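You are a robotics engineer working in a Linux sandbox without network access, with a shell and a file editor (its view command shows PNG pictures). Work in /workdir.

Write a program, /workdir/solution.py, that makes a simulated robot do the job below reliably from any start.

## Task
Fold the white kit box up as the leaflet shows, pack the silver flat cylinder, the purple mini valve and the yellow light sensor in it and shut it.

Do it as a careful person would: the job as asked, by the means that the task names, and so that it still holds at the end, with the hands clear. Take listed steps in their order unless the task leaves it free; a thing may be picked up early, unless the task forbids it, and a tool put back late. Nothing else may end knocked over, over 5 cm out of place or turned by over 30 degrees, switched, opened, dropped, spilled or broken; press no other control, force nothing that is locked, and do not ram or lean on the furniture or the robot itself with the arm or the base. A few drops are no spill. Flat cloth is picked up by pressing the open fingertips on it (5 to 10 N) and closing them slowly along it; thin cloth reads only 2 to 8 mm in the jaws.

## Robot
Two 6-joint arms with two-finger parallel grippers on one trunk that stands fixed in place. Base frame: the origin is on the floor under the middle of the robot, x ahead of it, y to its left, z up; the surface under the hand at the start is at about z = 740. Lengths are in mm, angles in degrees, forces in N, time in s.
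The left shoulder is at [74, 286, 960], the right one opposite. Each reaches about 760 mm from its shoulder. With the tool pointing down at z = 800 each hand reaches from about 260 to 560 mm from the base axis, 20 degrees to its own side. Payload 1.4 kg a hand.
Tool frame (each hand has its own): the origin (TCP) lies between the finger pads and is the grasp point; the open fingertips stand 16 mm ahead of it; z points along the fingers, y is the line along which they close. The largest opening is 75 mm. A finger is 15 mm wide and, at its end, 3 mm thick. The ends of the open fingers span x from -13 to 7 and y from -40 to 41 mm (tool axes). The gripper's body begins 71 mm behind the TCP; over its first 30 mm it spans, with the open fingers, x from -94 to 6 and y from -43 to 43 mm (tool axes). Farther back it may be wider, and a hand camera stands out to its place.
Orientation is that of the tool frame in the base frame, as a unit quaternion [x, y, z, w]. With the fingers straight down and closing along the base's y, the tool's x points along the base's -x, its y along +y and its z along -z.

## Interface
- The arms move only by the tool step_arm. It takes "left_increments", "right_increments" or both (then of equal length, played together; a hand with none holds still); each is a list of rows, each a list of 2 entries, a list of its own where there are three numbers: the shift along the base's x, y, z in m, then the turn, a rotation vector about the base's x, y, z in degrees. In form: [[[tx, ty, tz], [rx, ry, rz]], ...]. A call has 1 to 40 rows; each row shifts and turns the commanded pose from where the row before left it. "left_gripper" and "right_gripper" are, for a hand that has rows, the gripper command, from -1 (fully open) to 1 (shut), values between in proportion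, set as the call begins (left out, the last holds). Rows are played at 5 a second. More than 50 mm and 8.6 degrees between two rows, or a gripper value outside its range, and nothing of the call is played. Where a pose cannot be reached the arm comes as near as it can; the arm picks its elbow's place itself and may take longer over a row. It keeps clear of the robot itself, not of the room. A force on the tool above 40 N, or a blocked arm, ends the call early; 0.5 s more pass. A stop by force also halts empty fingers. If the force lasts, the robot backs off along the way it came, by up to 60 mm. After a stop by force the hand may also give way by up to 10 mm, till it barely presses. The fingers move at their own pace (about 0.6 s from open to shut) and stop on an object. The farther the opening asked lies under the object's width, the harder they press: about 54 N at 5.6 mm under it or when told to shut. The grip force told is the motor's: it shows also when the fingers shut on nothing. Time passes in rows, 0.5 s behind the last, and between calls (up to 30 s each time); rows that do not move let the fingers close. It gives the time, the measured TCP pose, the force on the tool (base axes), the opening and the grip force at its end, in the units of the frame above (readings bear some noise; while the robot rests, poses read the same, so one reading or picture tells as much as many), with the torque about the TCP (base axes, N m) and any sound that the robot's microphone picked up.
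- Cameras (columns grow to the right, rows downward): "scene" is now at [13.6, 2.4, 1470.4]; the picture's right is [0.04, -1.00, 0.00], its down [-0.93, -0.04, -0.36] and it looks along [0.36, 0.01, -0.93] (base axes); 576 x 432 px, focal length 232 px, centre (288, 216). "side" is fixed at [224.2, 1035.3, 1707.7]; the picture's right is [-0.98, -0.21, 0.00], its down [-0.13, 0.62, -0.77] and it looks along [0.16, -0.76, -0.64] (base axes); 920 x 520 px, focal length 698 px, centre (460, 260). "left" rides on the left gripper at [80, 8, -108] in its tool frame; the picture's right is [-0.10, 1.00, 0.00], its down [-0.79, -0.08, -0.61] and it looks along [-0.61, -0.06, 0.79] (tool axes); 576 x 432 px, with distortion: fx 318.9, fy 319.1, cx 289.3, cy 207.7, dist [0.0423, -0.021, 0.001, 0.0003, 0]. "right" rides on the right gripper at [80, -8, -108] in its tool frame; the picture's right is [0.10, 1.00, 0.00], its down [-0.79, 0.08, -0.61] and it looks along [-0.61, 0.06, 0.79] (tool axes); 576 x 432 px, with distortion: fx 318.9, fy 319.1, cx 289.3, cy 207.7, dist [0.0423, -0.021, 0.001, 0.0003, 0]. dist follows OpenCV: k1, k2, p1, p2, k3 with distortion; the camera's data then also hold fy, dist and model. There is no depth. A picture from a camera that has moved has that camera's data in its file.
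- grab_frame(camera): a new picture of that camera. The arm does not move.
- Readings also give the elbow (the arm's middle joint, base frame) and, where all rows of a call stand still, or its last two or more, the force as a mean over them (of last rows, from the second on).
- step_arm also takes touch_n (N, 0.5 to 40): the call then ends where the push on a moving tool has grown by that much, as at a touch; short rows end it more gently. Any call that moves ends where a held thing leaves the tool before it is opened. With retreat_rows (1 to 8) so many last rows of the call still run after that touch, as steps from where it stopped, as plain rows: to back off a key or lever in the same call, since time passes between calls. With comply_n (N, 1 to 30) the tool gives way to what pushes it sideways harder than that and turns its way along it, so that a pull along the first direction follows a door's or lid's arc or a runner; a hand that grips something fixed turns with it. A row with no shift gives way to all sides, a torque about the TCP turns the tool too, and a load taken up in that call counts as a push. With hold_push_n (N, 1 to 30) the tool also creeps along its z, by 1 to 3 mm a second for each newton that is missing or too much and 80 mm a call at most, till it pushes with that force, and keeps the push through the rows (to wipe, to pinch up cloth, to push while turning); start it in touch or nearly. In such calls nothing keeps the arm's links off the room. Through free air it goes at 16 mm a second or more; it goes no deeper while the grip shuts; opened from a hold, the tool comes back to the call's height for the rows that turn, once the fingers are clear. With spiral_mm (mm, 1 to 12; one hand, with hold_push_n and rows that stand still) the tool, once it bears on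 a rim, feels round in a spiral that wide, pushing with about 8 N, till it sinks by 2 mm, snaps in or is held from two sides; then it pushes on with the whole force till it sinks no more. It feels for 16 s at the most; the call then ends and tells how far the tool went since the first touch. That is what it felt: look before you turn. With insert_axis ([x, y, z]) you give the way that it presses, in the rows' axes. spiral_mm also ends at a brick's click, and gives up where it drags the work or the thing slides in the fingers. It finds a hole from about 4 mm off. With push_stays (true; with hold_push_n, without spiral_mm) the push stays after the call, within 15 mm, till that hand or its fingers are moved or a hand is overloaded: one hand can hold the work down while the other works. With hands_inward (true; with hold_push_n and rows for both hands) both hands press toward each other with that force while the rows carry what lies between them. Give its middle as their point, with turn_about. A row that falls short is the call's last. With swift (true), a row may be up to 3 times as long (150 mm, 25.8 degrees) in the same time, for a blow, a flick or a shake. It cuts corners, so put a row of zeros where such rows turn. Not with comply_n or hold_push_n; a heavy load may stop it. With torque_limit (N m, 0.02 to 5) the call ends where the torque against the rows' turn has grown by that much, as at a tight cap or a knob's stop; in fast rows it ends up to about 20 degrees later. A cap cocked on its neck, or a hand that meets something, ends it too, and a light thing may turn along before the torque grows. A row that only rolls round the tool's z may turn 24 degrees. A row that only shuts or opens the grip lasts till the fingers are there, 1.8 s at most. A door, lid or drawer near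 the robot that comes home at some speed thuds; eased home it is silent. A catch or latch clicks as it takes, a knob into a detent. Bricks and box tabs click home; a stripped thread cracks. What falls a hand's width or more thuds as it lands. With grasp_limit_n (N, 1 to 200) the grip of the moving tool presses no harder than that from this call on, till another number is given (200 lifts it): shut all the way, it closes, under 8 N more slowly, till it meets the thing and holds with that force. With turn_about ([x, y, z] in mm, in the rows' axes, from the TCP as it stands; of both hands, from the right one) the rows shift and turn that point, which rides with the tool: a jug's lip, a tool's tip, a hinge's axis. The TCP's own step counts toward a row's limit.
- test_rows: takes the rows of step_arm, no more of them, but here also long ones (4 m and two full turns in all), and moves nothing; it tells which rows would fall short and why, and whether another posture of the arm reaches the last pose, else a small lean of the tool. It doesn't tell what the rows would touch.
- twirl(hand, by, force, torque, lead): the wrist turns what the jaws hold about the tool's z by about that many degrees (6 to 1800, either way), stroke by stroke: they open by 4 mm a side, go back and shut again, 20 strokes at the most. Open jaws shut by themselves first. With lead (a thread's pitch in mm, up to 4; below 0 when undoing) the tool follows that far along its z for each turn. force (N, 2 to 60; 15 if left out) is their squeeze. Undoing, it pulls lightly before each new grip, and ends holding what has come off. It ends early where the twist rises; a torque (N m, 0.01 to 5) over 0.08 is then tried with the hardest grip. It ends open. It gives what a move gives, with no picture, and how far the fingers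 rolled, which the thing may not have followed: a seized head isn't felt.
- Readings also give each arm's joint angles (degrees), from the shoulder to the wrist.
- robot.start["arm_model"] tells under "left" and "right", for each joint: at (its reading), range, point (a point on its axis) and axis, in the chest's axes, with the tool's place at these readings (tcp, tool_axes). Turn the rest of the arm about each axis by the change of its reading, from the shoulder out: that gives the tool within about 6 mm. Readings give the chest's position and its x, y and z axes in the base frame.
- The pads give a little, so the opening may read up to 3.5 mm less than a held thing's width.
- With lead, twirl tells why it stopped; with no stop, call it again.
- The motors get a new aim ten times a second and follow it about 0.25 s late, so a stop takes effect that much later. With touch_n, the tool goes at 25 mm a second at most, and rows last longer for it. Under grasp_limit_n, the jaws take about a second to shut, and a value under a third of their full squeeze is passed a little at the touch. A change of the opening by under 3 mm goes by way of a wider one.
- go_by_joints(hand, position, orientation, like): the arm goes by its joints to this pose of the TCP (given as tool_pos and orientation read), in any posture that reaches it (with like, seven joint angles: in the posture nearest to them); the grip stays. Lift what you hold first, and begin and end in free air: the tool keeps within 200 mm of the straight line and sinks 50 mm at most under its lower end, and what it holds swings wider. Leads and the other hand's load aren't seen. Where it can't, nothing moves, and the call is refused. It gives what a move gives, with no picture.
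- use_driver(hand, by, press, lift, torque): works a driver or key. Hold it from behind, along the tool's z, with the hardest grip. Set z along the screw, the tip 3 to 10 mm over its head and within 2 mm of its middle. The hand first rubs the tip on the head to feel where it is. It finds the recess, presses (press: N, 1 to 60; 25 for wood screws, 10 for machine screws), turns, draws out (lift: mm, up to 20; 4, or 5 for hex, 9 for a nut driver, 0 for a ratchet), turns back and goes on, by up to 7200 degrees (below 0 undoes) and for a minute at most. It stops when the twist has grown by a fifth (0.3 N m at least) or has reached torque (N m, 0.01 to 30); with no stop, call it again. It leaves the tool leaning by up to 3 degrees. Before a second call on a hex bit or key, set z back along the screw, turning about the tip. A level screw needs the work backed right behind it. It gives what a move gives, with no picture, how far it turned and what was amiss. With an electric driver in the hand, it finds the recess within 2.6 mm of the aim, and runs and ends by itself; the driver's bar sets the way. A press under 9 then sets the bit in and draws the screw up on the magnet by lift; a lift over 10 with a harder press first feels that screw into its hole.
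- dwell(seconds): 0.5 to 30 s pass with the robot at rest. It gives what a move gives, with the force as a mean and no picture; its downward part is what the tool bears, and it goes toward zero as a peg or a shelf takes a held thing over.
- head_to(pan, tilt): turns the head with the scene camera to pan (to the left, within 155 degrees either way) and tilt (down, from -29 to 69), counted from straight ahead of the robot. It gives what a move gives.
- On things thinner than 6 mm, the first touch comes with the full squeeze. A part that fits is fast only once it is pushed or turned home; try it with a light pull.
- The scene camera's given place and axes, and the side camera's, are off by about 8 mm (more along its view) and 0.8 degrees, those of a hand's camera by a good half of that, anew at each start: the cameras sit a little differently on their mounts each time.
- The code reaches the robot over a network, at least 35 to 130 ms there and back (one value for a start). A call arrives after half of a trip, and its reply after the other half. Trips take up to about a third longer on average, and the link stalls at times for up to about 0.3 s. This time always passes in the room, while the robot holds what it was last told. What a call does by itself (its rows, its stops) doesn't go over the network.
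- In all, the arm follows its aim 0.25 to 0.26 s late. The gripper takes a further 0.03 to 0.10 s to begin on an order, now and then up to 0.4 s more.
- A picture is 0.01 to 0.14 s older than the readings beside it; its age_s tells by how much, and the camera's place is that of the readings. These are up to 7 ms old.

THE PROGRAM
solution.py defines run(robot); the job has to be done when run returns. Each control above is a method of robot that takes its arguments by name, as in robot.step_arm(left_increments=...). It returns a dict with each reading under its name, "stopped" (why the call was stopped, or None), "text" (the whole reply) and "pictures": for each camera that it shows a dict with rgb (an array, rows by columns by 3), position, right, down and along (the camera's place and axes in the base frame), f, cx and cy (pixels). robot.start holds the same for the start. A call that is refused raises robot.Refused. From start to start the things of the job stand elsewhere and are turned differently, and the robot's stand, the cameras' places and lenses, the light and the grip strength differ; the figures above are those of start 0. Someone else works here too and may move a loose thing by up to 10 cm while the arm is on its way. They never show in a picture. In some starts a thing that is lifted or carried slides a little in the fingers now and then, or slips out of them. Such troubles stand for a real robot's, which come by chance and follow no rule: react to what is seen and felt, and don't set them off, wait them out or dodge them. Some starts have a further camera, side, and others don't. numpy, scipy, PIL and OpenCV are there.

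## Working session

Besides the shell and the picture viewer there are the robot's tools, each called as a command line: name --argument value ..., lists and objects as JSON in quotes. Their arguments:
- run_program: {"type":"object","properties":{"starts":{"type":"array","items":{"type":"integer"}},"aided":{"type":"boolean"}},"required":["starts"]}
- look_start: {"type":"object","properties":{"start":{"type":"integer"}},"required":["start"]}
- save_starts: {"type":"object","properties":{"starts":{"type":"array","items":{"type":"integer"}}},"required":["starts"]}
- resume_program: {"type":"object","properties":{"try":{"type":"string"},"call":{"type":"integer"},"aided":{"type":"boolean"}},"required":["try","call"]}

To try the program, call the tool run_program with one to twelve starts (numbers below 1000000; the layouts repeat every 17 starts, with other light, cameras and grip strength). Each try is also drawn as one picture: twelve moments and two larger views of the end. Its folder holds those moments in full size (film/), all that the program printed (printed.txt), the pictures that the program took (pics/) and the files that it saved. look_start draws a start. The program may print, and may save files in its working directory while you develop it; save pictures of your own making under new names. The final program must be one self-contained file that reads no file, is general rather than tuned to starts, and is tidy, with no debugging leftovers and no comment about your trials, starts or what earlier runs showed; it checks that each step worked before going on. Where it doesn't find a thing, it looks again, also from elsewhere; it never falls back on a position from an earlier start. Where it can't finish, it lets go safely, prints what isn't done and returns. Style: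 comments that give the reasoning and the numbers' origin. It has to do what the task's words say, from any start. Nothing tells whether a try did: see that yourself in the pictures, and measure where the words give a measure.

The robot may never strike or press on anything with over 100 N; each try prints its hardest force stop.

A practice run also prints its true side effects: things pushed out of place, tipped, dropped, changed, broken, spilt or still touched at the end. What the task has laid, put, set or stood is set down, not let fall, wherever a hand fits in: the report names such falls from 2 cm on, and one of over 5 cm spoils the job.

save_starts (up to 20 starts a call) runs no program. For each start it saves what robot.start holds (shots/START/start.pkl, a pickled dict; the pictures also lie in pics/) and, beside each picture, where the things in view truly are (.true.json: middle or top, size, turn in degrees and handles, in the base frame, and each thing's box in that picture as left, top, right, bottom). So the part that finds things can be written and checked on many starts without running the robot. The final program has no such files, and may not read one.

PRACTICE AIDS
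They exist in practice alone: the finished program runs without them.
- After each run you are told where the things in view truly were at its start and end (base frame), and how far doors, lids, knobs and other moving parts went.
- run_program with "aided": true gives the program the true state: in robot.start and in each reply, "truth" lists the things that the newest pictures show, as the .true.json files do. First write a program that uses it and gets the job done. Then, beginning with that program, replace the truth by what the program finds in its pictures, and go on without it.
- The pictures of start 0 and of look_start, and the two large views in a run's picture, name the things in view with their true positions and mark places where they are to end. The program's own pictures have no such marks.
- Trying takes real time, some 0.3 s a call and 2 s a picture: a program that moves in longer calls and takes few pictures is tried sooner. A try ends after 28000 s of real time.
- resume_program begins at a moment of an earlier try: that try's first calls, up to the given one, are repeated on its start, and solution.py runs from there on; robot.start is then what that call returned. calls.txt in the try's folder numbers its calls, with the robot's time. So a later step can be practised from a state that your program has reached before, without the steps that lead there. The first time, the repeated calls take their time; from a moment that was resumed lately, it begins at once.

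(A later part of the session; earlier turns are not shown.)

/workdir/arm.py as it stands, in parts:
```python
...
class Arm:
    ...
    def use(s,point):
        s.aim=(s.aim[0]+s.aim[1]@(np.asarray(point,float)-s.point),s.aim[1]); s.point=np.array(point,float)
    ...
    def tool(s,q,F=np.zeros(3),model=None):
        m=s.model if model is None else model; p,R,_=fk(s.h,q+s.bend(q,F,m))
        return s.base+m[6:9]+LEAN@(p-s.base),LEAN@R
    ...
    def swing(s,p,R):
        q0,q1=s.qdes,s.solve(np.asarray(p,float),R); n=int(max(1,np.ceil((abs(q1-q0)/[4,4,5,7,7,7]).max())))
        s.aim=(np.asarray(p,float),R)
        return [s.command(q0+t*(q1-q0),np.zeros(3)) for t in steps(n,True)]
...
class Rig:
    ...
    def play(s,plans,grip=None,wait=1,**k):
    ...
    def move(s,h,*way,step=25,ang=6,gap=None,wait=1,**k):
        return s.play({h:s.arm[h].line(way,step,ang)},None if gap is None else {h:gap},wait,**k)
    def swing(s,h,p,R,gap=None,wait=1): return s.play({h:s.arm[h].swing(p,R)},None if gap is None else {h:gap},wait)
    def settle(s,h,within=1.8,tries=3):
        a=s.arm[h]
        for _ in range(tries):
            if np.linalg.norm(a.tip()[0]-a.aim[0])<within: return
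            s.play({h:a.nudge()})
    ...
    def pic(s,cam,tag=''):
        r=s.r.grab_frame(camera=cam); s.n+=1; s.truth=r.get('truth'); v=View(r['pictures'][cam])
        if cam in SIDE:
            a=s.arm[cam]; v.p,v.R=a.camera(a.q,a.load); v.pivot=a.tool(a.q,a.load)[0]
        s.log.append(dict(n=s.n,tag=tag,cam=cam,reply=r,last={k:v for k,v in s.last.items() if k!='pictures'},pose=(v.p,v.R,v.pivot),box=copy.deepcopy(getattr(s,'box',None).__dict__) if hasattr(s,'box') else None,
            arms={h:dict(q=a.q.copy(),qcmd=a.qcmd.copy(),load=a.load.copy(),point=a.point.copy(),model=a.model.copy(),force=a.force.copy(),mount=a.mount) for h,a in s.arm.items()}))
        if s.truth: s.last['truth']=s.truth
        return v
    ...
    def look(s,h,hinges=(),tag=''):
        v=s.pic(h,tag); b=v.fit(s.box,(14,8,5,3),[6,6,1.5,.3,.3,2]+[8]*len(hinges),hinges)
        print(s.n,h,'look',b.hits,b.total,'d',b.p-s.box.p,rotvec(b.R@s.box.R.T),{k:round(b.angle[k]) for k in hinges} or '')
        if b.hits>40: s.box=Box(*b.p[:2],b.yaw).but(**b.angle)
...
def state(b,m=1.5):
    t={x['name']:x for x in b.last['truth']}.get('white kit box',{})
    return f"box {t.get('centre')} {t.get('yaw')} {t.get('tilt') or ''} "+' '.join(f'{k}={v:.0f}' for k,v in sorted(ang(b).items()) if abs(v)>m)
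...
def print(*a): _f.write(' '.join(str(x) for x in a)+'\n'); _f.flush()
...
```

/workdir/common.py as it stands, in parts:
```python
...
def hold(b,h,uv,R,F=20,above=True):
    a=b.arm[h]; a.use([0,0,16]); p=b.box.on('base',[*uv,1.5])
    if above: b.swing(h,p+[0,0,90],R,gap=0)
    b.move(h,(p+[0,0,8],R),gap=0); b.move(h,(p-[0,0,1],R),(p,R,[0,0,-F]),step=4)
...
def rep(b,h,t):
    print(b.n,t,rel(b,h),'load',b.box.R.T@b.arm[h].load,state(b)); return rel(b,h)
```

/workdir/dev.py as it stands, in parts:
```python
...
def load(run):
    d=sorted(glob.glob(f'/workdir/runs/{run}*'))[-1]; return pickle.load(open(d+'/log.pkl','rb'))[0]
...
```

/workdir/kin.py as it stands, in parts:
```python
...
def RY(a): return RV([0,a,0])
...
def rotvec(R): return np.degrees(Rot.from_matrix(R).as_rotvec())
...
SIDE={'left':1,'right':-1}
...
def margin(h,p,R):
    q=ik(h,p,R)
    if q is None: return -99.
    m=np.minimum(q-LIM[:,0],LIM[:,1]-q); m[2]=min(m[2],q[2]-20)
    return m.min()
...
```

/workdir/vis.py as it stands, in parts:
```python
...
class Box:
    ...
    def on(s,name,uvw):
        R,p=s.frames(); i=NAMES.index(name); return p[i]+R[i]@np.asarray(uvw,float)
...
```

```bash
cd /workdir && cat arm.py common.py e.py
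```

```text
KP=np.array([80,80,80,10,10,10.]); FRICTION=np.array([.25,1.25,.75,.55,.55,.55]); TIP=16.
GIVE=np.array([.06,.025,.045,.22,.23,.08]); PLAY=np.array([.155,-.07,.19,.2,.21,.05]); LEAN=RY(-.78)
def steps(n,ease):
    return (np.r_[np.arange(1,n),n-.45,n-.15,n] if ease else np.arange(1,n+1))/n
class Arm:
    def __init__(s,hand,start):
        s.h=hand; s.point=np.array([0,0,TIP]); s.sights=[]; s.tips=None
        s.model=np.zeros(15); s.base=np.array([60,300*SIDE[hand],960.])
        s.lead=np.array([-FRICTION,FRICTION]); s.trim=np.zeros(6)
        s.way=np.zeros(6); s.q=None; s.load=np.zeros(3); s.qcmd=None
        s.read(start); s.resync()
        v=View(start['pictures'][hand]); s.mount=(np.array([80,8*SIDE[hand],-108.]),s.R.T@v.R)
    def read(s,r,free=False):
        s.p=np.array(r[s.h+'_tool_pos'],float); s.R=Rot.from_quat(r[s.h+'_orientation']).as_matrix()
        q=ik(s.h,s.p,s.R); qj=joints(r,s.h); q=(q+qj)/2 if q is not None and abs(q-qj).max()<.7 else qj
        if s.qcmd is not None:
            s.slid=np.where(abs(q-s.q)>.25,np.sign(q-s.q),0)
            w=1/(FRICTION*np.where(s.slid==0,.7,.4)+.05); A=np.degrees(s.jac(q).T/1000/KP[:,None])
            s.load=np.linalg.lstsq(A*w[:,None],(s.qcmd-q-s.friction(s.slid*.8))*w,rcond=None)[0]
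        s.q=q; s.gap=r[s.h+'_finger_gap']; s.F=np.array(r[s.h+'_ft_force'],float)
    def friction(s,way): return s.lead.mean(0)+way*(s.lead[1]-s.lead[0])/2
    def resync(s):
        s.cmd=(s.p,s.R); s.qcmd=s.q.copy(); s.qdes=s.q.copy(); s.way[:]=0; s.trim[:]=0; s.force=np.zeros(3); s.load=np.zeros(3); s.aim=s.tip()
    def use(s,point):
        s.aim=(s.aim[0]+s.aim[1]@(np.asarray(point,float)-s.point),s.aim[1]); s.point=np.array(point,float)
    def jac(s,q):
        p,R,J=fk(s.h,q); return J[:3]+np.cross(J[3:].T,R@s.point).T
    def bend(s,q,F,model):
        p,R,J=fk(s.h,q); at=lambda point:J[:3]+np.cross(J[3:].T,R@point).T
        torque=(14*at([-40,-4*SIDE[s.h],-110])[2]+at(s.point).T@F)/1000
        fore=4*np.sin(np.radians(q[1]+q[2])); torque[1:3]-=[5*np.sin(np.radians(q[1]))+fore,fore]
        return model[:6]-GIVE*torque-PLAY*np.tanh(torque/.28)
    def tool(s,q,F=np.zeros(3),model=None):
        m=s.model if model is None else model; p,R,_=fk(s.h,q+s.bend(q,F,m))
        return s.base+m[6:9]+LEAN@(p-s.base),LEAN@R
    def camera(s,q,F=np.zeros(3),model=None):
        m=s.model if model is None else model; p,R=s.tool(q,F,m)
        return p+R@(s.mount[0]+m[9:12]),R@RV(m[12:])@s.mount[1]
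    def tip(s):
        p,R=s.tool(s.q,s.load); return p+R@s.point,R
    def solve(s,p,R,F=np.zeros(3)):
        p,R=s.base+LEAN.T@(p-R@s.point-s.base-s.model[6:9]),LEAN.T@R; q=ik(s.h,p,R)
        assert q is not None and margin(s.h,p,R)>0,('unreachable',s.h,p,q)
        return q-s.bend(q-s.model[:6],F,s.model)
    def command(s,q,force):
        step=(q-s.qdes)/.2; s.trim*=np.clip(1-abs(step)/10,0,1); s.way=np.clip(s.way+step,-1,1); s.qdes=q; s.force=force
        return q+s.friction(s.way)+s.trim+np.degrees(s.jac(q).T@force/1000/KP)
    def nudge(s):
        """one more command for the joints that came to rest off their aim in free air"""
        err=s.qdes-s.q; off=abs(err)*np.maximum(np.linalg.norm(s.jac(s.q),axis=0),120)/57.3>.7
        again=off&(np.sign(err)==np.sign(s.way))&(abs(s.way)>.9)
        s.trim=np.where(again,s.trim+err,np.where(off,0,s.trim)); s.way=np.where(off,np.sign(err),s.way)
        return [s.command(s.qdes,s.force)]
    def line(s,way,step=25,ang=6):
        """joint commands along straight lines through way: (tip, axes[, force])"""
        out=[]
        for w in way:
            p,R=np.asarray(w[0],float),w[1]; F=np.asarray(w[2],float) if len(w)>2 else np.zeros(3)
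            p0,R0=s.aim; F0=s.force; rv=rotvec(R@R0.T)
            n=int(max(1,np.ceil(np.linalg.norm(p-p0)/step),np.ceil(np.linalg.norm(rv)/ang),np.ceil(np.linalg.norm(F-F0)/4)))
            for t in steps(n,w is way[-1] and np.linalg.norm(p-p0)/n>8): out.append(s.command(s.solve(p0+t*(p-p0),RV(t*rv)@R0,F0+t*(F-F0)),F0+t*(F-F0)))
            s.aim=(p,R)
        return out
    def swing(s,p,R):
        q0,q1=s.qdes,s.solve(np.asarray(p,float),R); n=int(max(1,np.ceil((abs(q1-q0)/[4,4,5,7,7,7]).max())))
        s.aim=(np.asarray(p,float),R)
        return [s.command(q0+t*(q1-q0),np.zeros(3)) for t in steps(n,True)]
    def rows(s,qs):
        rows=[]
        for q in qs:
            p,R,_=fk(s.h,q); d,w=p-s.cmd[0],rotvec(R@s.cmd[1].T)
            n=int(max(1,np.ceil(np.linalg.norm(d)/48),np.ceil(np.linalg.norm(w)/8.4)))
            rows+=[[(d/n/1000).tolist(),(w/n).tolist()]]*n; s.cmd=(p,R); s.qcmd=q
        return rows
    def misfit(s,model,box):
        """how badly a model explains the fingertips' pixels and the camera places found from the blank"""
        out=[(model-np.eye(15)[6]*4*model[3])/[.8,.4,.6,3,3,3,4,4,4,6,4,7,.5,.5,.5]]
        for q,p,R,weight in s.sights:
            cp,cR=s.camera(q,model=model); tp,tR=s.tool(q,model=model)
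            Q=(box.R.T@cR)@R.T
            out.append(weight@np.r_[box.R.T@(tp-box.p)-(p+R@cR.T@(tp-cp)),rotvec(Q)])
        if s.tips is not None:
            view,pixels=s.tips; view.p,view.R=s.mount[0]+model[9:12],RV(model[12:])@s.mount[1]
            out.append((view.project(FINGER_ENDS)-pixels).ravel()/.4)
        return np.hstack(out)
FINGER_ENDS=np.array([[4.6,38.7,TIP],[4.6,-38.7,TIP]])
def finger_ends(view,grey):
    """pixels of the open fingers' ends; view is placed in the tool's frame"""
    out=[]
    for end in FINGER_ENDS:
        x=view.project(end); d=x-view.project(end*[1,1.03,.4]); d/=np.linalg.norm(d); n=np.array([-d[1],d[0]])
        a=np.arange(-60,45,.25); b=np.arange(-55,55,.25); X=x+a[:,None,None]*d+b[None,:,None]*n
        g=map_coordinates(grey,[X[...,1],X[...,0]],order=1); parts,_=label(g<(np.percentile(g,3)+np.median(g))/2)
        finger=parts==np.bincount(parts[0][parts[0]>0]).argmax(); i=np.nonzero(finger.sum(1)>=12)[0][-1]
        out.append(x+a[i]*d+b[finger[i-8]].mean()*n)
    return np.array(out)
STILL=[[0,0,0],[0,0,0]]
class Stop(Exception): pass
class Rig:
    def __init__(s,robot):
        s.r=robot; s.last=robot.start; s.arm={h:Arm(h,robot.start) for h in SIDE}; s.n=0; s.log=[]; s.moves=[]
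    def play(s,plans,grip=None,wait=1,**k):
        rows={h:s.arm[h].rows(q) for h,q in plans.items()}; n=max(len(r) for r in rows.values())+wait
        for h in rows: rows[h]+=[STILL]*(n-len(rows[h]))
        for h,g in (grip or {}).items(): k[h+'_gripper']=1-g/37.5
        for i in range(0,n,40):
            s.last=s.r.step_arm(**{h+'_increments':r[i:i+40] for h,r in rows.items()},**k); s.n+=1
            for a in s.arm.values(): a.read(s.last)
            for h in rows: a=s.arm[h]; s.moves.append((s.n,h,a.qcmd.copy(),a.q.copy(),a.qdes.copy(),a.way.copy(),a.force.copy(),a.F.copy()))
            if s.last['stopped'] or 'out of reach' in s.last['text'] or 'fell short' in s.last['text']:
                print('STOP',s.extra())
                for h in (s.arm if s.last['stopped'] else rows): s.arm[h].resync()
                raise Stop()
        if s.extra(): print('   note',s.extra())
        return True
    def extra(s):
        known=('stops so far','time','left_','right_','chest','head pan','left joints allow','right joints allow')
        return [l[:250] for l in s.last['text'].split('\n') if not l.startswith(known)] or ''
    def move(s,h,*way,step=25,ang=6,gap=None,wait=1,**k):
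        return s.play({h:s.arm[h].line(way,step,ang)},None if gap is None else {h:gap},wait,**k)
    def swing(s,h,p,R,gap=None,wait=1): return s.play({h:s.arm[h].swing(p,R)},None if gap is None else {h:gap},wait)
    def settle(s,h,within=1.8,tries=3):
        a=s.arm[h]
        for _ in range(tries):
            if np.linalg.norm(a.tip()[0]-a.aim[0])<within: return
            s.play({h:a.nudge()})
    def say(s,h,tag=''):
        a=s.arm[h]; p,R=a.tip(); print(s.n,h[0],tag,'tip',p,'err',p-a.aim[0],rotvec(R@a.aim[1].T),'load',a.load,'gap',a.gap)
    def pic(s,cam,tag=''):
        r=s.r.grab_frame(camera=cam); s.n+=1; s.truth=r.get('truth'); v=View(r['pictures'][cam])
        if cam in SIDE:
            a=s.arm[cam]; v.p,v.R=a.camera(a.q,a.load); v.pivot=a.tool(a.q,a.load)[0]
        s.log.append(dict(n=s.n,tag=tag,cam=cam,reply=r,last={k:v for k,v in s.last.items() if k!='pictures'},pose=(v.p,v.R,v.pivot),box=copy.deepcopy(getattr(s,'box',None).__dict__) if hasattr(s,'box') else None,
            arms={h:dict(q=a.q.copy(),qcmd=a.qcmd.copy(),load=a.load.copy(),point=a.point.copy(),model=a.model.copy(),force=a.force.copy(),mount=a.mount) for h,a in s.arm.items()}))
        if s.truth: s.last['truth']=s.truth
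        return v
    def sight(s,h):
        """one picture of the flat blank for the arm's calibration"""
        a=s.arm[h]; v=s.pic(h,'calib'); first=not a.sights
        starts=[(0,0),(4,0),(-4,0),(0,4),(0,-4)] if first else [(0,0)]
        b=max((v.fit(s.box.moved(np.r_[0,0,0,x,y,0],v.pivot),(30,20,14,10,6,4,3),[20,20,20,5,5,5]) for x,y in starts),key=lambda b:b.hits)
        print(s.n,h,'sight',b.hits,b.total,b.p-s.box.p,rotvec(b.R@s.box.R.T))
        if b.hits>70 and b.hits>.4*b.total:
            T=np.kron(np.eye(2),b.R.T); cov=T@b.cov@T.T+np.diag(np.r_[[.5]*3,[.12]*3]**2)
            a.sights.append((a.q.copy(),b.R.T@(v.p-b.p),b.R.T@v.R,np.linalg.inv(np.linalg.cholesky(cov))))
        grey=v.rgb.max(2).astype(np.float32); a.grey=np.maximum(getattr(a,'grey',0),grey)
        v=copy.copy(v); v.p,v.R=a.mount; a.tips=(v,finger_ends(v,a.grey))
        s.calibrate()
    def calibrate(s):
        arms=list(s.arm.values()); x0=np.r_[s.box.p[:2],s.box.yaw]
        def f(z): return np.hstack([a.misfit(m,Box(*z[:3])) for a,m in zip(arms,z[3:].reshape(2,-1))]+[(z[:3]-s.rough)/[10,10,1.5]])
        r=least_squares(f,np.hstack([x0]+[a.model for a in arms]),loss='soft_l1',f_scale=2,max_nfev=8); s.box=Box(*r.x[:3])
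        for a,m in zip(arms,r.x[3:].reshape(2,-1)):
            a.model=m; p,R=a.tool(a.qdes,a.force); a.aim=(p+R@a.point,R)
        s.chi=(r.fun**2).sum()
    def save(s): pickle.dump((s.log,s.moves),open('log.pkl','wb'))
    def look(s,h,hinges=(),tag=''):
        v=s.pic(h,tag); b=v.fit(s.box,(14,8,5,3),[6,6,1.5,.3,.3,2]+[8]*len(hinges),hinges)
        print(s.n,h,'look',b.hits,b.total,'d',b.p-s.box.p,rotvec(b.R@s.box.R.T),{k:round(b.angle[k]) for k in hinges} or '')
        if b.hits>40: s.box=Box(*b.p[:2],b.yaw).but(**b.angle)
    def mark(s,name):
        for a in s.arm.values(): a.grey=0; a.tips=None
        d={k:v for k,v in s.__dict__.items() if k not in('r','log','moves','last','arm','box')}
        d['arm']={h:a.__dict__ for h,a in s.arm.items()}; d['box']=s.box.__dict__
        pickle.dump(d,open(f'ck_{name}.pkl','wb')); print('CHECKPOINT',name,s.n)
def boxpose(b):
    t={x['name']:x for x in b.last['truth']}['white kit box']; return t['centre'][0],t['centre'][1],t['yaw']
TRUE={'back wall':'back','lid':'lid','lid flap':'flap','front wall':'front','wall top':'top','inner wall':'inner'}
for _k,_s in(('right','+'),('left','-')): TRUE.update({_k+' side':'side'+_s,_k+' front ear':'fear'+_s,_k+' back ear':'bear'+_s,_k+' lid wing':'wing'+_s})
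def ang(b): return {TRUE[t['name'][14:]]:t['now'] for t in b.last['truth'] if 'now' in t}
def state(b,m=1.5):
    t={x['name']:x for x in b.last['truth']}.get('white kit box',{})
    return f"box {t.get('centre')} {t.get('yaw')} {t.get('tilt') or ''} "+' '.join(f'{k}={v:.0f}' for k,v in sorted(ang(b).items()) if abs(v)>m)
_f=open('log.txt','w')
def print(*a): _f.write(' '.join(str(x) for x in a)+'\n'); _f.flush()
def run(robot):
    if RESUME:
        import base64
        d=pickle.loads(base64.b64decode(RESUME)); b=Rig.__new__(Rig); b.__dict__=d; b.r=robot; b.log=[]; b.moves=[]; b.last=robot.start
        for h in SIDE: a=Arm.__new__(Arm); a.__dict__=d['arm'][h]; b.arm[h]=a
        x=Box(0,0,0); x.__dict__=d['box']; b.box=x
    else: b=Rig(robot)
    try: main(b)
    except (Stop,AssertionError) as e: print('END',repr(e)); b.pic('side')
    except Exception:
        import traceback; print(traceback.format_exc())
    finally: b.save()
def calib(b):
    b.rough=np.array(boxpose(b))+[5,-5,1]; b.box=Box(*b.rough)
    L,Rr=b.arm['left'],b.arm['right']
    park={h:([250,420*SIDE[h],960],tool(30*SIDE[h])) for h in SIDE}
    b.play({h:b.arm[h].swing(*park[h]) for h in SIDE})
    for h in ('right','left'):
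        s=SIDE[h]; c=b.box.p+[0,70,0]
        for (u,v,z),R in [((-40,150,190),tool(-s*40,5)),((60,160,110),tool(-s*90,20)),((-110,150,100),tool(-s*90,20)),((-60,230,80),RX(-s*45)@DOWN),((60,200,70),RX(-s*35)@DOWN),((-60,60,90),RX(-s*20)@DOWN),((0,40,110),tool(-s*45,25,s*60)),((-40,170,70),tool(-s*30,-5))]:
            p=c+[u,s*v,z]
            if margin(h,p-R@[0,0,16],R)<4: print('skip',u,v,z); continue
            b.swing(h,p,R); b.say(h); b.sight(h)
        print(h,b.arm[h].model,b.chi,b.box.p,b.box.yaw)
        b.swing(h,*park[h])
    b.mark('calib')
PARK={h:([250,420*SIDE[h],960],tool(30*SIDE[h])) for h in SIDE}
def hold(b,h,uv,R,F=20,above=True):
    a=b.arm[h]; a.use([0,0,16]); p=b.box.on('base',[*uv,1.5])
    if above: b.swing(h,p+[0,0,90],R,gap=0)
    b.move(h,(p+[0,0,8],R),gap=0); b.move(h,(p-[0,0,1],R),(p,R,[0,0,-F]),step=4)
def rel(b,h): return b.box.R.T@(b.arm[h].tip()[0]-b.box.p)+[0,0,1.5]
def rep(b,h,t):
    print(b.n,t,rel(b,h),'load',b.box.R.T@b.arm[h].load,state(b)); return rel(b,h)
def main(b):
    h='right'; A=b.arm[h]; H=b.arm['left']; b.pic('side')
    def go(t,*w,step=4,**k): b.move(h,*w,step=step,**k); return rep(b,h,t)
    for s,k,tilt,lean,f in ((1,'+',10,0,9),(-1,'-',10,0,10)):
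        M=np.array([s,1,1]); O=np.zeros(3); side,ear='side'+k,'fear'+k; G=60; V=-65
        def pose(lean): return b.box.R@RY(s*lean)@tool(90,tilt)
        def at(p,F=(0,0,0),lean=lean): return (b.box.on('base',M*p+O-[0,0,1.5]),pose(lean),b.box.R@(M*F))
        def arc(a,f,g,r=48.5,lean=lean,w=0):
            t=np.radians(a); e=np.array([np.cos(t),0,np.sin(t)]); n=np.array([-e[2],0,e[0]])
            return at(np.array([91.5,V,-w])+r*e,-f*e+n*g,lean)
        sy=s*np.sign(pose(0)[0,1]); A.use([3,sy*G/2,17]); lean+=4
        b.swing(h,*at([130,-110,80],lean=lean)[:2],gap=G); b.look(h); go('over',at([146,V,8],lean=lean),step=25); b.settle(h)
        go('down',at([146,V,-1],lean=lean),at([146,V,0],[0,0,-4],lean=lean))
        q=go('push',at([139,V,0],[-3,0,-4],lean=lean),at([139,V,0],[-f,0,-3],lean=lean)); O[:]=(q-M*[140,V,0])*[1,1,0]
        for a in (4,8,12,16,20,25,30):
            q=go(f'a{a}',arc(a,f,min(3.7,a*.3),lean=lean))
            if abs(q[0])<110: break
        go('off',at([150,V,25]),step=20); O[:]=0
        go('up',at([130,-110,80]),step=20)
    b.pic('side')
```

View /workdir/start0/pics/000_side.png

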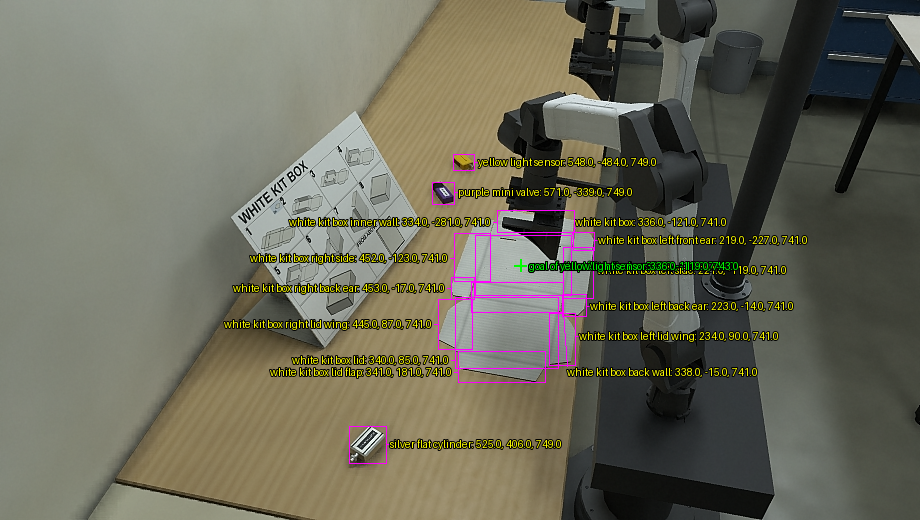

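```bash
cd /workdir && ls runs old v pics | head -120; cat last lg crop.py mont.py dev.py; cat runs/028*/log.txt | tail -60
```

```text
old:
arm1.py
bot.py
e1.py
ident.py
lib0.py

pics:

runs:
002_start0
003_start0
004_start0
005_start0
006_start0
007_start0
007_start9
008_start0
009_start0
010_start0
011_start0
012_start0
013_start0
014_start0
015_start0
016_start0
017_start0
018_start0
019_start0
020_start0
021_start0
022_start0
023_start0
024_start0
025_start13
025_start17
025_start2
025_start9
026_start9
027_start9
028_start9
029_start9

v:
a.png
b.png
c.png
errs.pkl
obs.pkl
scenes0.png
scenes1.png
scenes2.png
side0.png
z.pkl
#!/bin/bash
ls -d /workdir/runs/* | tail -${1:-1}
#!/bin/bash
python3 - "$@" <<'P'
import sys,glob,re
d=sorted(glob.glob('/workdir/runs/*'))[-1] if len(sys.argv)<2 else sys.argv[1]
t=open(d+'/log.txt').read().replace('\n      box',' | box').replace('.0,',',').replace('.0]',']').replace(' tilt 0','')
print(re.sub(r'\[ +','[',re.sub(' +',' ',t)))
P
from mont import *
import glob,sys
d=sorted(glob.glob('runs/*'))[-1]
f=[x for x in sorted(glob.glob(d+'/pics/*.png')) if '/000_' not in x]
a=int(sys.argv[1]) if len(sys.argv)>1 else 0; n=int(sys.argv[2]) if len(sys.argv)>2 else 8
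def one(x):
    im=cv2.imread(x)
    im=cv2.resize(im[150:375,380:680],(440,330),interpolation=cv2.INTER_CUBIC) if 'side' in x else cv2.resize(im[100:325,138:438],(440,330),interpolation=cv2.INTER_CUBIC) if 'scene' in x else cv2.resize(im[::-1,::-1],(440,330),interpolation=cv2.INTER_AREA)
    cv2.putText(im,x.split('/')[-1][:-4],(4,14),0,0.5,(0,0,255),1); return im
print(len(f)); mont([one(x) for x in f[a:][:n]],'v/a.png',4)
import sys,cv2,numpy as np
def mont(files,out,cols=3,scale=1.0,rot=False,label=True):
    ims=[]
    for f in files:
        im=cv2.imread(f) if isinstance(f,str) else f
        if rot and isinstance(f,str) and ('left' in f or 'right' in f): im=im[::-1,::-1].copy()
        if scale!=1: im=cv2.resize(im,None,fx=scale,fy=scale,interpolation=cv2.INTER_CUBIC if scale>1 else cv2.INTER_AREA)
        if label and isinstance(f,str): cv2.putText(im,f.split('/')[-1][:-4],(4,14),0,0.5,(0,0,255),1)
        ims.append(im)
    h=max(i.shape[0] for i in ims); w=max(i.shape[1] for i in ims)
    rows=(len(ims)+cols-1)//cols
    M=np.zeros((rows*h,cols*w,3),np.uint8)
    for k,i in enumerate(ims): M[k//cols*h:k//cols*h+i.shape[0],k%cols*w:k%cols*w+i.shape[1]]=i
    cv2.imwrite(out,M)
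if __name__=='__main__':
    mont(sys.argv[4:],sys.argv[1],int(sys.argv[2]),float(sys.argv[3]),rot=True)
exec(open('/workdir/kin.py').read()); exec(open('/workdir/vis.py').read()); RESUME=None
_s=open('/workdir/arm.py').read(); exec(_s[:_s.index("_f=open")])
import glob,sys
from mont import mont
def load(run):
    d=sorted(glob.glob(f'/workdir/runs/{run}*'))[-1]; return pickle.load(open(d+'/log.pkl','rb'))[0]
def view(e):
    v=View(e['reply']['pictures'][e['cam']]); v.p,v.R,v.pivot=e['pose']; b=Box(0,0,0); b.__dict__=dict(e['box']); return v,b
def truth(e): return {TRUE[t['name'][14:]]:t['now'] for t in e['reply']['truth'] if 'now' in t}
42 left look 202 249 d [ 3.4 -3.9  0.2] [-0.1 -0.1  0.2] 
44 l  tip [365.6 -67.4 739.8] err [-0.1  2.2 -3.2] [ 0.4 -0.   0.1] load [ -0.7   0.4 -25.1] gap 0.0
CHECKPOINT held 44
46 right look 285 443 d [0.7 0.8 0.4] [0.1 0.  0.4] 
47 over [ 146.  -117.1    8.3] load [ 0.2  0.1 -1.4] box [368.0, -79.0, 741.0] 2.0  
48 down [ 145.2 -116.8    0.5] load [-0.1 -0.1 -4. ] box [368.0, -79.0, 741.0] 2.0  
49 push [ 136.7 -115.4    1.4] load [-7.2 -0.2 -2.8] box [368.0, -79.0, 741.0] 2.0  
50 e20 [ 135.7 -115.    14.5] load [-6.6  0.6  0.9] box [368.0, -79.0, 741.0] 2.0  fear+=13 side+=6
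51 e45 [ 132.6 -106.    34. ] load [-4.4  1.5  0.2] box [367.0, -79.0, 741.0] 2.0  fear+=43 side+=8
52 e60 [132.  -97.7  40.6] load [-3.4  1.4 -1.5] box [367.0, -79.0, 741.0] 2.0  fear+=59 side+=8
54 off [ 145.8 -107.    28.6] load [-0.1  0.1  0.1] box [367.0, -79.0, 741.0] 2.0  fear+=28
box [367.0, -79.0, 741.0] 2.0  fear+=28
56 straddle [ 113.8 -106.1   28.6] load [0.2 0.1 0.8] box [367.0, -79.0, 741.0] 2.0  fear+=28
57 straddle [ 116.1 -112.7   18.5] load [ 0.1 -0.1 -0.6] box [367.0, -79.0, 741.0] 2.0  fear+=28
58 grip [ 116.  -112.6   17.7] load [ 0.4 -0.2 -4.2] box [367.0, -79.0, 741.0] 2.0  fear+=27
gap 41.8
60 a20 [ 108.9 -112.3   25.1] load [-1.9  0.1  5.4] box [367.0, -79.0, 741.0] 2.0  fear+=27 side+=21
gap 41.8
61 a40 [  98.2 -112.7   29.3] load [ 1.3  0.5 -1.7] box [367.0, -80.0, 741.0] 2.0  fear+=27 side+=41
gap 41.8
62 a60 [  90.1 -112.7   31.6] load [-6.2  0.2  4. ] box [367.0, -80.0, 741.0] 2.0  fear+=27 side+=61
gap 41.8
64 back [ 102.1 -115.1   28.1] load [ 1.4  0.4 -2.3] box [367.0, -80.0, 741.0] 2.0  fear+=27 side+=33
65 open [ 105.8 -112.1   31. ] load [-0.6 -0.2  0.1] box [367.0, -80.0, 741.0] 2.0  fear+=27 side+=29
66 up [ 82.3 -88.   70.7] load [ 1.2  0.2 -4.2] box [367.0, -80.0, 741.0] 2.0  fear+=27 side+=29
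box [367.0, -80.0, 741.0] 2.0  fear+=27 side+=29
   note ['the left forearm leant on something, up to 5 N']
68 over [142.2 -67.8  54.6] load [-0.3  1.7  2.2] box [367.0, -80.0, 741.0] 2.0  fear+=27 side+=29
69 beside [141.2 -56.7  15. ] load [ 0.6  0.3 -3.1] box [367.0, -80.0, 741.0] 2.0  fear+=27 side+=29
70 a45 [124.6 -58.6  21.7] load [-5.2  0.2 -0.1] box [367.0, -80.0, 741.0] 2.0  fear+=27 side+=43
71 a90 [ 89.  -58.6  37. ] load [-4.9  0.8 -0.9] box [367.0, -80.0, 741.0] 2.0  fear+=27 side+=94
73 a130 [ 88.9 -58.1  33.8] load [-6.1  1.2 -3.9] box [367.0, -80.0, 741.0] 2.0  fear+=27 side+=94
STOP ['right hand out of reach, approached as far as the arm can: row 4 (row 4: the arm would meet the other arm; short by 14.0 mm and 1.0 degrees)']
END Stop()
```

```bash
cd /workdir && ./lg runs/027_start9 | tail -40; ./lg runs/029_start9; sed -n '/^def main/,$p' runs/027_start9/solution.py 2>/dev/null; ls runs/027_start9
```

```text
39 l tip [347.6 -47.6 744.7] err [0.7 3.1 1.7] [0.3 -0. 0.2] load [-0.7 -0.7 -21.5] gap 0.0
41 right look 273 351 d [0.9 0.1 0.4] [0.1 -0.1 0.1] 
42 over [146.2 -51.1 8.3] load [0. 0.4 -0.7] box [349, -76, 741] 2.0 
42 settled [146.2 -51.1 8.3] load [0. 0.4 -0.7] box [349, -76, 741] 2.0 
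43 down [146.5 -51. 1.9] load [0.1 0.4 -5. ] box [349, -76, 741] 2.0 
44 slide [145. -49.6 2.6] load [-3.5 0.4 -4.5] box [349, -76, 741] 2.0 
45 push [138.8 -49.2 3.1] load [-9. 0. -3.7] box [349, -76, 741] 2.0 
47 a8 [138.7 -49.5 4. ] load [-9.9 0.1 3.9] box [349, -76, 741] 2.0 
48 a20 [134.7 -52.2 9.6] load [-10.3 0.6 2.9] box [346, -76, 741] 1.0 side+=8
49 a35 [41.9 -58.4 12.5] load [0.3 0. 1.7] box [345, -76, 741] 0.0 
51 up [111.7 -47.7 77.6] load [0.1 -0.1 1.3] box [345, -76, 741] 0.0 
 note ['the left forearm leant on something, up to 5 N']
53 right look 210 317 d [-4.2 -0.9 -0.5] [-0. 0.1 -1.4] 
STOP ["right hand out of reach, approached as far as the arm can: row 2 (row 2: the arm would meet the robot's body; short by 3.0 mm and 0.0 degrees)"]
END Stop()

47 right look 240 444 d [1. 0.7 0.2] [0.1 0. 0.4] 
STOP ['right hand out of reach, approached as far as the arm can: row 6 (row 6: the arm would meet the other arm; short by 3.0 mm and 0.0 degrees)']
END Stop()

def main(b):
    h='right'; A=b.arm[h]; b.pic('side'); G=70; O=np.zeros(3)
    hold(b,'left',(0,25),RX(-25)@DOWN); b.say('left')
    def go(t,*w,step=4): b.move(h,*w,step=step); return rep(b,h,t)
    for s,name in ((1,'side+'),(-1,'side-')):
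        M=np.array([s,1,1]); O[:]=0
        def at(p,F=(0,0,0),tilt=8): return (b.box.on('base',M*p+O-[0,0,1.5]),b.box.R@RY(s*tilt)@tool(90,20),b.box.R@(M*F))
        A.use([4,s*G/2*np.sign(at([0,0,0])[1][0,1]),16])
        b.swing(h,*at([140,-50,80])[:2],gap=G); b.look(h); go('over',at([147,-50,8]),step=25); b.settle(h); rep(b,h,'settled')
        go('down',at([147,-50,-1]),at([147,-50,0],[0,0,-4]))
        go('slide',at([139,-50,0],[-3,0,-4]))
        q=go('push',at([139,-50,0],[-9,0,-3])); O[:]=(q-M*[140,-50,0])*[1,1,0]; b.pic(h)
        def arc(a,f,g,r=48.5,tilt=8):
            t=np.radians(a); e=np.array([np.cos(t),0,np.sin(t)]); n=np.array([-e[2],0,e[0]])
            return at(np.array([91.5,-50,0])+r*e,-f*e+n*g,tilt)
        go('a8',arc(3,9,1),arc(8,9,2)); go('a20',arc(20,9,3)); go('a35',arc(35,8,4)); b.pic(h)
        if ang(b)[name]>15:
            go('a60',arc(48,5,4),arc(60,3,4,46)); go('a90',arc(75,2,4,44),arc(90,1,4,42),step=6); b.pic('side')
            go('a130',arc(110,0,4,41),arc(130,0,4,40,15),step=6); go('a170',arc(150,0,5,40,15),arc(170,0,10,40,15),step=6)
            b.r.dwell(seconds=3); b.n+=1; b.pic('side')
            go('back',arc(150,0,3,40,15),arc(120,0,2,42),arc(90,0,0,44),arc(70,0,0,50),step=10)
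        O[:]=0; go('up',at([120,-50,80]),step=20)
    b.pic('side')
calls.txt
film
film.png
log.pkl
log.txt
pics
printed.txt
solution.py
```

```bash
cd /workdir && cat > e.py <<'E'
def main(b):
    b.pic('side'); G=60; V=-20
    H={1:'right',-1:'left'}
    p,R=b.arm['left'].aim; b.move('left',(p,R),(p+[0,0,60],R))
    for s in (1,-1):
        h,o=H[s],H[-s]; A=b.arm[h]; M=np.array([s,1,1]); O=np.zeros(3); f=6
        def go(t,*w,step=4,**k): b.move(h,*w,step=step,**k); return rep(b,h,t)
        def pose(lean): return b.box.R@RY(s*lean)@tool(90*s,20)
        def at(p,F=(0,0,0),lean=8): return (b.box.on('base',M*p+O-[0,0,1.5]),pose(lean),b.box.R@(M*F))
        def arc(a,f,g,r=231.5):
            t=np.radians(a); e=np.array([np.cos(t),0,np.sin(t)]); n=np.array([-e[2],0,e[0]])
            return at(np.array([-91.5,V,0])+r*e,-f*e+n*g)
        hold(b,o,(-s*118,V),b.box.R@tool(-90*s,20),F=20); rep(b,o,'held')
        sy=s*np.sign(pose(0)[0,1]); A.use([3,sy*G/2,17])
        b.swing(h,*at([140,V,80])[:2],gap=G); b.look(h); go('over',at([148,V,10]),step=25); b.settle(h)
        go('down',at([148,V,-1]),at([148,V,0],[0,0,-4]))
        q=go('push',at([139,V,0],[-3,0,-4]),at([139,V,0],[-f,0,-3])); O[:]=(q-M*[140,V,0])*[1,1,0]
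        for a in (2,5,10,15,20,27,35):
            q=go(f'a{a}',arc(a,f,min(2,a*.2)),step=6)
            if a in (10,35): b.pic('side')
        go('back',arc(25,4,1),arc(15,4,0),arc(8,3,0),step=10)
        O[:]=0; go('off',at([155,V,25]),step=20); go('up',at([140,V,90]),step=20)
        p,R=b.arm[o].aim; b.move(o,(p,R),(p+[0,0,80],R)); b.pic('side'); print(state(b))
E
./mk 028 held
```

```text
CHECKPOINT held 44
runs/028_start9
```

resume_program --try "028_start9" --call 44 --aided true

```text
start 9: the program ran to its end; ended at 167 s after 30 calls; force stops 0; side effects: none; picture: runs/030_start9/film.png
truly, at the start (base frame, mm): white kit box middle [349.0, -75.0, 741.0], turned 2.0 degrees; silver flat cylinder middle [301.0, 320.0, 749.0], turned -109.0 degrees; white kit box inside top [349.0, -74.0, 743.0], turned 2.0 degrees; purple mini valve middle [376.0, -560.0, 749.0], turned -61.0 degrees; yellow light sensor middle [538.0, -286.0, 749.0], turned 55.0 degrees; white kit box inner wall middle [354.0, -235.0, 741.0], turned to 0.0 degrees (shut 90.0, open 0.0); white kit box left back ear middle [230.0, 26.0, 741.0], turned to 0.0 degrees (shut 90.0, open 0.0); white kit box wall top middle [353.0, -209.0, 741.0], turned to -0.0 degrees (shut 90.0, open 0.0); white kit box front wall middle [352.0, -181.0, 741.0], turned to -0.0 degrees (shut 90.0, open 0.0); white kit box back wall middle [346.0, 30.0, 741.0], turned to -0.0 degrees (shut 90.0, open 0.0); white kit box left lid wing middle [237.0, 131.0, 741.0], turned to 0.0 degrees (shut 90.0, open 0.0); white kit box left side middle [233.0, -79.0, 741.0], turned to 0.0 degrees (shut 90.0, open 0.0); white kit box left front ear middle [237.0, -186.0, 741.0], turned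 to -0.0 degrees (shut 90.0, open 0.0); white kit box lid middle [343.0, 131.0, 741.0], turned to 0.0 degrees (shut 90.0, open 0.0); white kit box right front ear middle [468.0, -179.0, 741.0], turned to -0.0 degrees (shut 90.0, open 0.0); white kit box right back ear middle [461.0, 33.0, 741.0], turned to 0.0 degrees (shut 90.0, open 0.0)
truly, at the end (base frame, mm): white kit box middle [367.0, -79.0, 742.0], turned 2.0 degrees; silver flat cylinder middle [301.0, 320.0, 749.0], turned -109.0 degrees; white kit box inside top [367.0, -78.0, 743.0], turned 2.0 degrees; purple mini valve middle [376.0, -560.0, 749.0], turned -61.0 degrees; yellow light sensor middle [538.0, -286.0, 749.0], turned 55.0 degrees; white kit box right side middle [483.0, -75.0, 742.0], turned to 1.1 degrees (shut 90.0, open 0.0); white kit box right front ear middle [487.0, -183.0, 742.0], turned to -0.1 degrees (shut 90.0, open 0.0); white kit box left side middle [252.0, -84.0, 745.0], turned to 9.5 degrees (shut 90.0, open 0.0); white kit box left front ear middle [256.0, -191.0, 746.0], turned to 0.2 degrees (shut 90.0, open 0.0); white kit box right back ear middle [479.0, 30.0, 742.0], turned to 0.2 degrees (shut 90.0, open 0.0); white kit box front wall middle [371.0, -185.0, 742.0], turned to 0.8 degrees (shut 90.0, open 0.0); white kit box left back ear middle [248.0, 22.0, 746.0], turned to 0.5 degrees (shut 90.0, open 0.0); white kit box wall top middle [372.0, -212.0, 742.0], turned to -0.0 degrees (shut 90.0, open 0.0); white kit box back wall middle [363.0, 26.0, 742.0], turned to -0.0 degrees (shut 90.0, open 0.0); white kit box inner wall middle [373.0, -239.0, 743.0], turned to -0.0 degrees (shut 90.0, open 0.0); box leaflet middle [664.0, -14.0, 873.0], turned -97.0 degrees
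truly, parts that move: white kit box inner wall turns from 90 (shut) to 0 (open) degrees: 0 at the start, 0 to 0 on the way, -0 at the end; white kit box left back ear turns from 90 (shut) to 0 (open) degrees: 0 at the start, 0 to 0.5 on the way, 0.5 at the end; white kit box wall top turns from 90 (shut) to 0 (open) degrees: -0 at the start, -0 to -0 on the way, -0 at the end; white kit box front wall turns from 90 (shut) to 0 (open) degrees: -0 at the start, -0 to 1.8 on the way, 0.8 at the end; white kit box back wall turns from 90 (shut) to 0 (open) degrees: -0 at the start, -0 to 9.6 on the way, -0 at the end; white kit box left lid wing turns from 90 (shut) to 0 (open) degrees: 0 at the start, 0 to 3.4 on the way, 3.4 at the end; white kit box left side turns from 90 (shut) to 0 (open) degrees: 0 at the start, -0.1 to 32.6 on the way, 9.5 at the end; white kit box left front ear turns from 90 (shut) to 0 (open) degrees: -0 at the start, -0 to 0.2 on the way, 0.2 at the end
```

```bash
cd /workdir && ./lg
```

```text
49 held [-117.5 -17.8 5.1] load [-0.3 0. -21.6] box [368, -79, 742] 2.0 
51 right look 243 294 d [1.5 0.9 -0.1] [0.1 -0.1 0.3] 
52 over [141.5 -22.5 4.4] load [0.2 0.3 2.2] box [368, -79, 742] 2.0 
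55 down [147.8 -21.1 1.3] load [-0.2 0.2 -3.8] box [368, -79, 742] 2.0 
56 push [138.5 -19.5 2.4] load [-6.2 -0.1 -3. ] box [368, -79, 742] 2.0 
57 a2 [138.2 -19.7 3.5] load [-6.6 -0. 4. ] box [367, -79, 742] 2.0 
58 a5 [138. -19.6 17.5] load [-6.4 0.2 1.7] box [367, -79, 747] 2.0 4 side-=4
59 a10 [135.3 -19.8 39.7] load [-6.3 0.5 0.6] box [366, -79, 756] 2.0 9 back=3 side+=2 side-=9
61 a15 [131.4 -20.3 57.6] load [-6.3 0.4 1.7] box [365, -79, 762] 2.0 13 back=4 side+=3 side-=13
62 a20 [125.4 -20.5 77.3] load [-7.1 0.1 1.7] box [363, -79, 770] 2.0 18 back=5 side+=4 side-=18
63 a27 [114.7 -20.9 102.9] load [-6.7 0.5 -0.5] box [359, -80, 780] 2.0 25 back=7 front=2 side+=5 side-=25
64 a35 [98.3 -20.6 131.2] load [-6.5 0.4 -1.6] box [352, -80, 791] 2.0 33 back=10 front=2 side+=5 side-=33 wing-=3
66 back [136.3 -20.7 32.5] load [-2.6 0.5 -2. ] box [366, -79, 753] 2.0 7 front=2 side-=7
67 off [155.8 -20.7 25. ] load [0.2 0.2 -1.6] box [367, -79, 751] 2.0 6 front=2 side-=6
68 up [137.6 -21. 84.3] load [0.3 0.1 3.2] box [367, -79, 751] 2.0 6 front=2 side-=6
box [367, -79, 742] 2.0 side-=10
STOP ['right hand out of reach, approached as far as the arm can: row 1 (row 1: the arm would meet the other arm; short by 3.0 mm and 0.0 degrees)']
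END Stop()
```

```bash
cd /workdir && python3 crop.py 0 8 && tail -5 runs/030*/calls.txt | cut -c1-600; ls runs/030*/pics
```

```text
6
70 161.5 s grab_frame
71 163.6 s step_arm
72 165.7 s step_arm
73 166.5 s step_arm
74 166.6 s grab_frame
064_side.json
064_side.png
073_right.json
073_right.png
083_side.json
083_side.png
089_side.json
089_side.png
095_side.json
095_side.png
100_side.json
100_side.png
```

View /workdir/v/a.png

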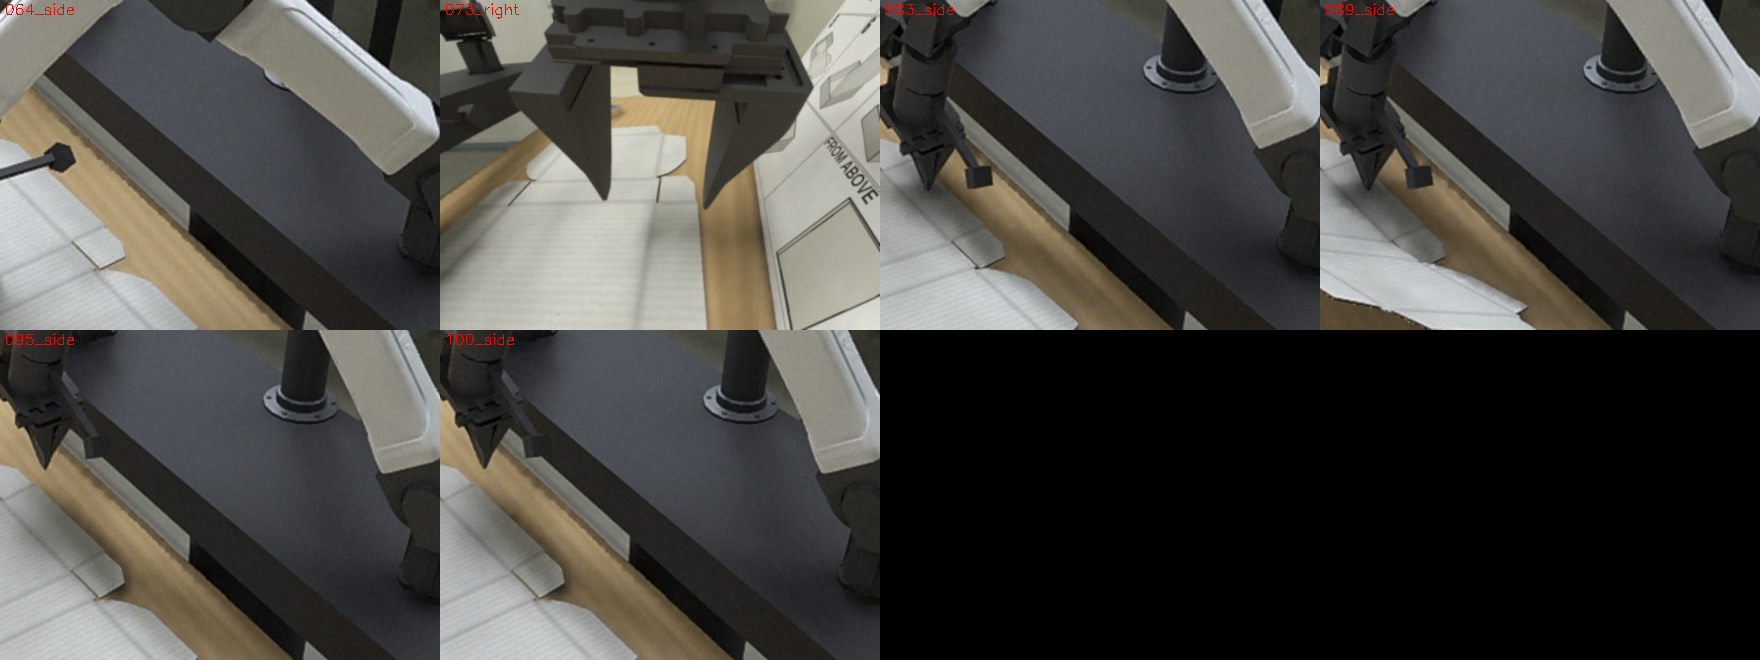

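```bash
cd /workdir && cp runs/030*/pics/100_side.png v/a.png; python3 - <<'P'
from dev import *
L=load('030'); e=L[-1]; print(e['last']['text'][:1500])
for h in SIDE: print(e['arms'][h]['q'],e['arms'][h]['qcmd'],e['arms'][h]['model'])
P
```

```text
time: 166.5
left_tool_pos: [260.4, -87.6, 833.3]
left_orientation: [0.718, 0.682, -0.101, 0.097]
left_ft_force: [0.5, 0.4, -4.2]
left_torque: [-0.07, -0.02, 0.03]
left_finger_gap: 0.0
left_grasp_force: 35.6
left_joint angles: [62.4, 37.4, 0.0, 87.9, 40.7, 81.9, -29.5]
left_elbow: [143.9, 140.1, 1170.1]
right_tool_pos: [486.8, -96.0, 768.4]
right_orientation: [0.709, -0.686, -0.124, -0.108]
right_ft_force: [-0.1, -1.2, 2.0]
right_torque: [0.0, 0.05, 0.01]
right_finger_gap: 0.0
right_grasp_force: 37.8
right_joint angles: [24.0, 53.7, 0.0, 74.1, 45.9, 72.1, -66.8]
right_elbow: [272.9, -205.0, 1116.0]
right hand out of reach, approached as far as the arm can: row 1 (row 1: the arm would meet the other arm; short by 3.0 mm and 0.0 degrees)
right joints allow a turn about the tool's z of: [0.0, -50.0]
chest position: [0.1, 0.0, 960.1]
chest axes: [[1.0, 0.0, 0.0], [0.0, 1.0, 0.0], [0.0, 0.0, 1.0]]
head pan, tilt: [-10.8, 62.4]
[ 62.4  37.4  87.9  40.7  81.9 -29.5] [ 62.2  35.9  87.1  41.4  81.8 -30.1] [ -0.6   0.    0.1  -4.6  -1.1   4.7 -19.1   1.5   2.2  -5.2  -5.    6.7  -0.2   0.2   0.1]
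[ 24.   53.7  74.2  45.8  72.1 -66.8] [ 24.   53.7  74.2  45.8  72.1 -66.8] [ -0.6  -0.1   0.4  -1.4  -1.3  -0.6  -4.2  -2.2   0.5   2.2  -2.2 -10.2   0.1  -0.2  -0.3]
```

View /workdir/v/a.png

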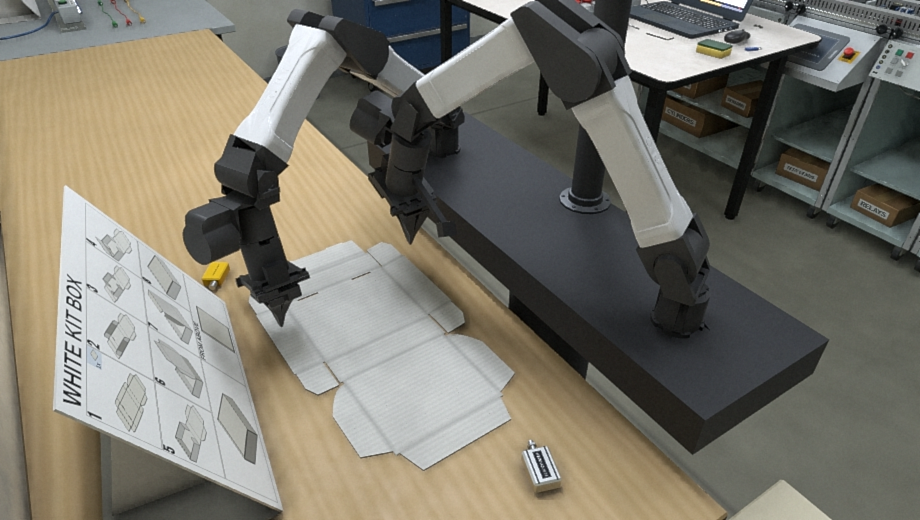

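```bash
cd /workdir && cat > e.py <<'E'
def main(b):
    rng=np.random.default_rng(1); out=[]; L,Rr=b.arm['left'],b.arm['right']
    def rpose(h,lo,hi):
        for _ in range(1000):
            s=SIDE[h]; p=rng.uniform(lo,hi); R=RY(rng.uniform(-15,15))@tool(-s*rng.uniform(40,110),rng.uniform(0,45),rng.choice([0,0,90,-90]))
            if margin(h,p-R@[0,0,16],R)>6: return p,R
    for i in range(24):
        h,o=('right','left') if i%2==0 else ('left','right'); s=SIDE[h]
        try:
            b.play({k:b.arm[k].swing([300,330*SIDE[k],900],tool(0,10)) for k in SIDE})
            p,R=rpose(o,[240,-110,800],[480,110,860]); b.swing(o,p,R)
            A=b.arm[h]; b.swing(h,[330,s*300,850],tool(-s*40,20))
        except Stop: continue
        for j in range(30):
            q,Q=rpose(h,[230,p[1]-60,770],[520,p[1]+60,880]); q=q-Q@[0,0,16]
            r=b.r.test_rows(**{h+'_increments':[[((q-A.cmd[0])/1000).tolist(),rotvec(Q@A.cmd[1].T).tolist()]]})
            out.append((h,A.cmd,A.qcmd.copy(),(q,Q),b.arm[o].q.copy(),b.arm[o].qcmd.copy(),r['text']))
            if i==0 and j<6: print(r['text'][:600])
    pickle.dump(out,open('meet.pkl','wb'))
E
./mk
```

```text
(no output)
```

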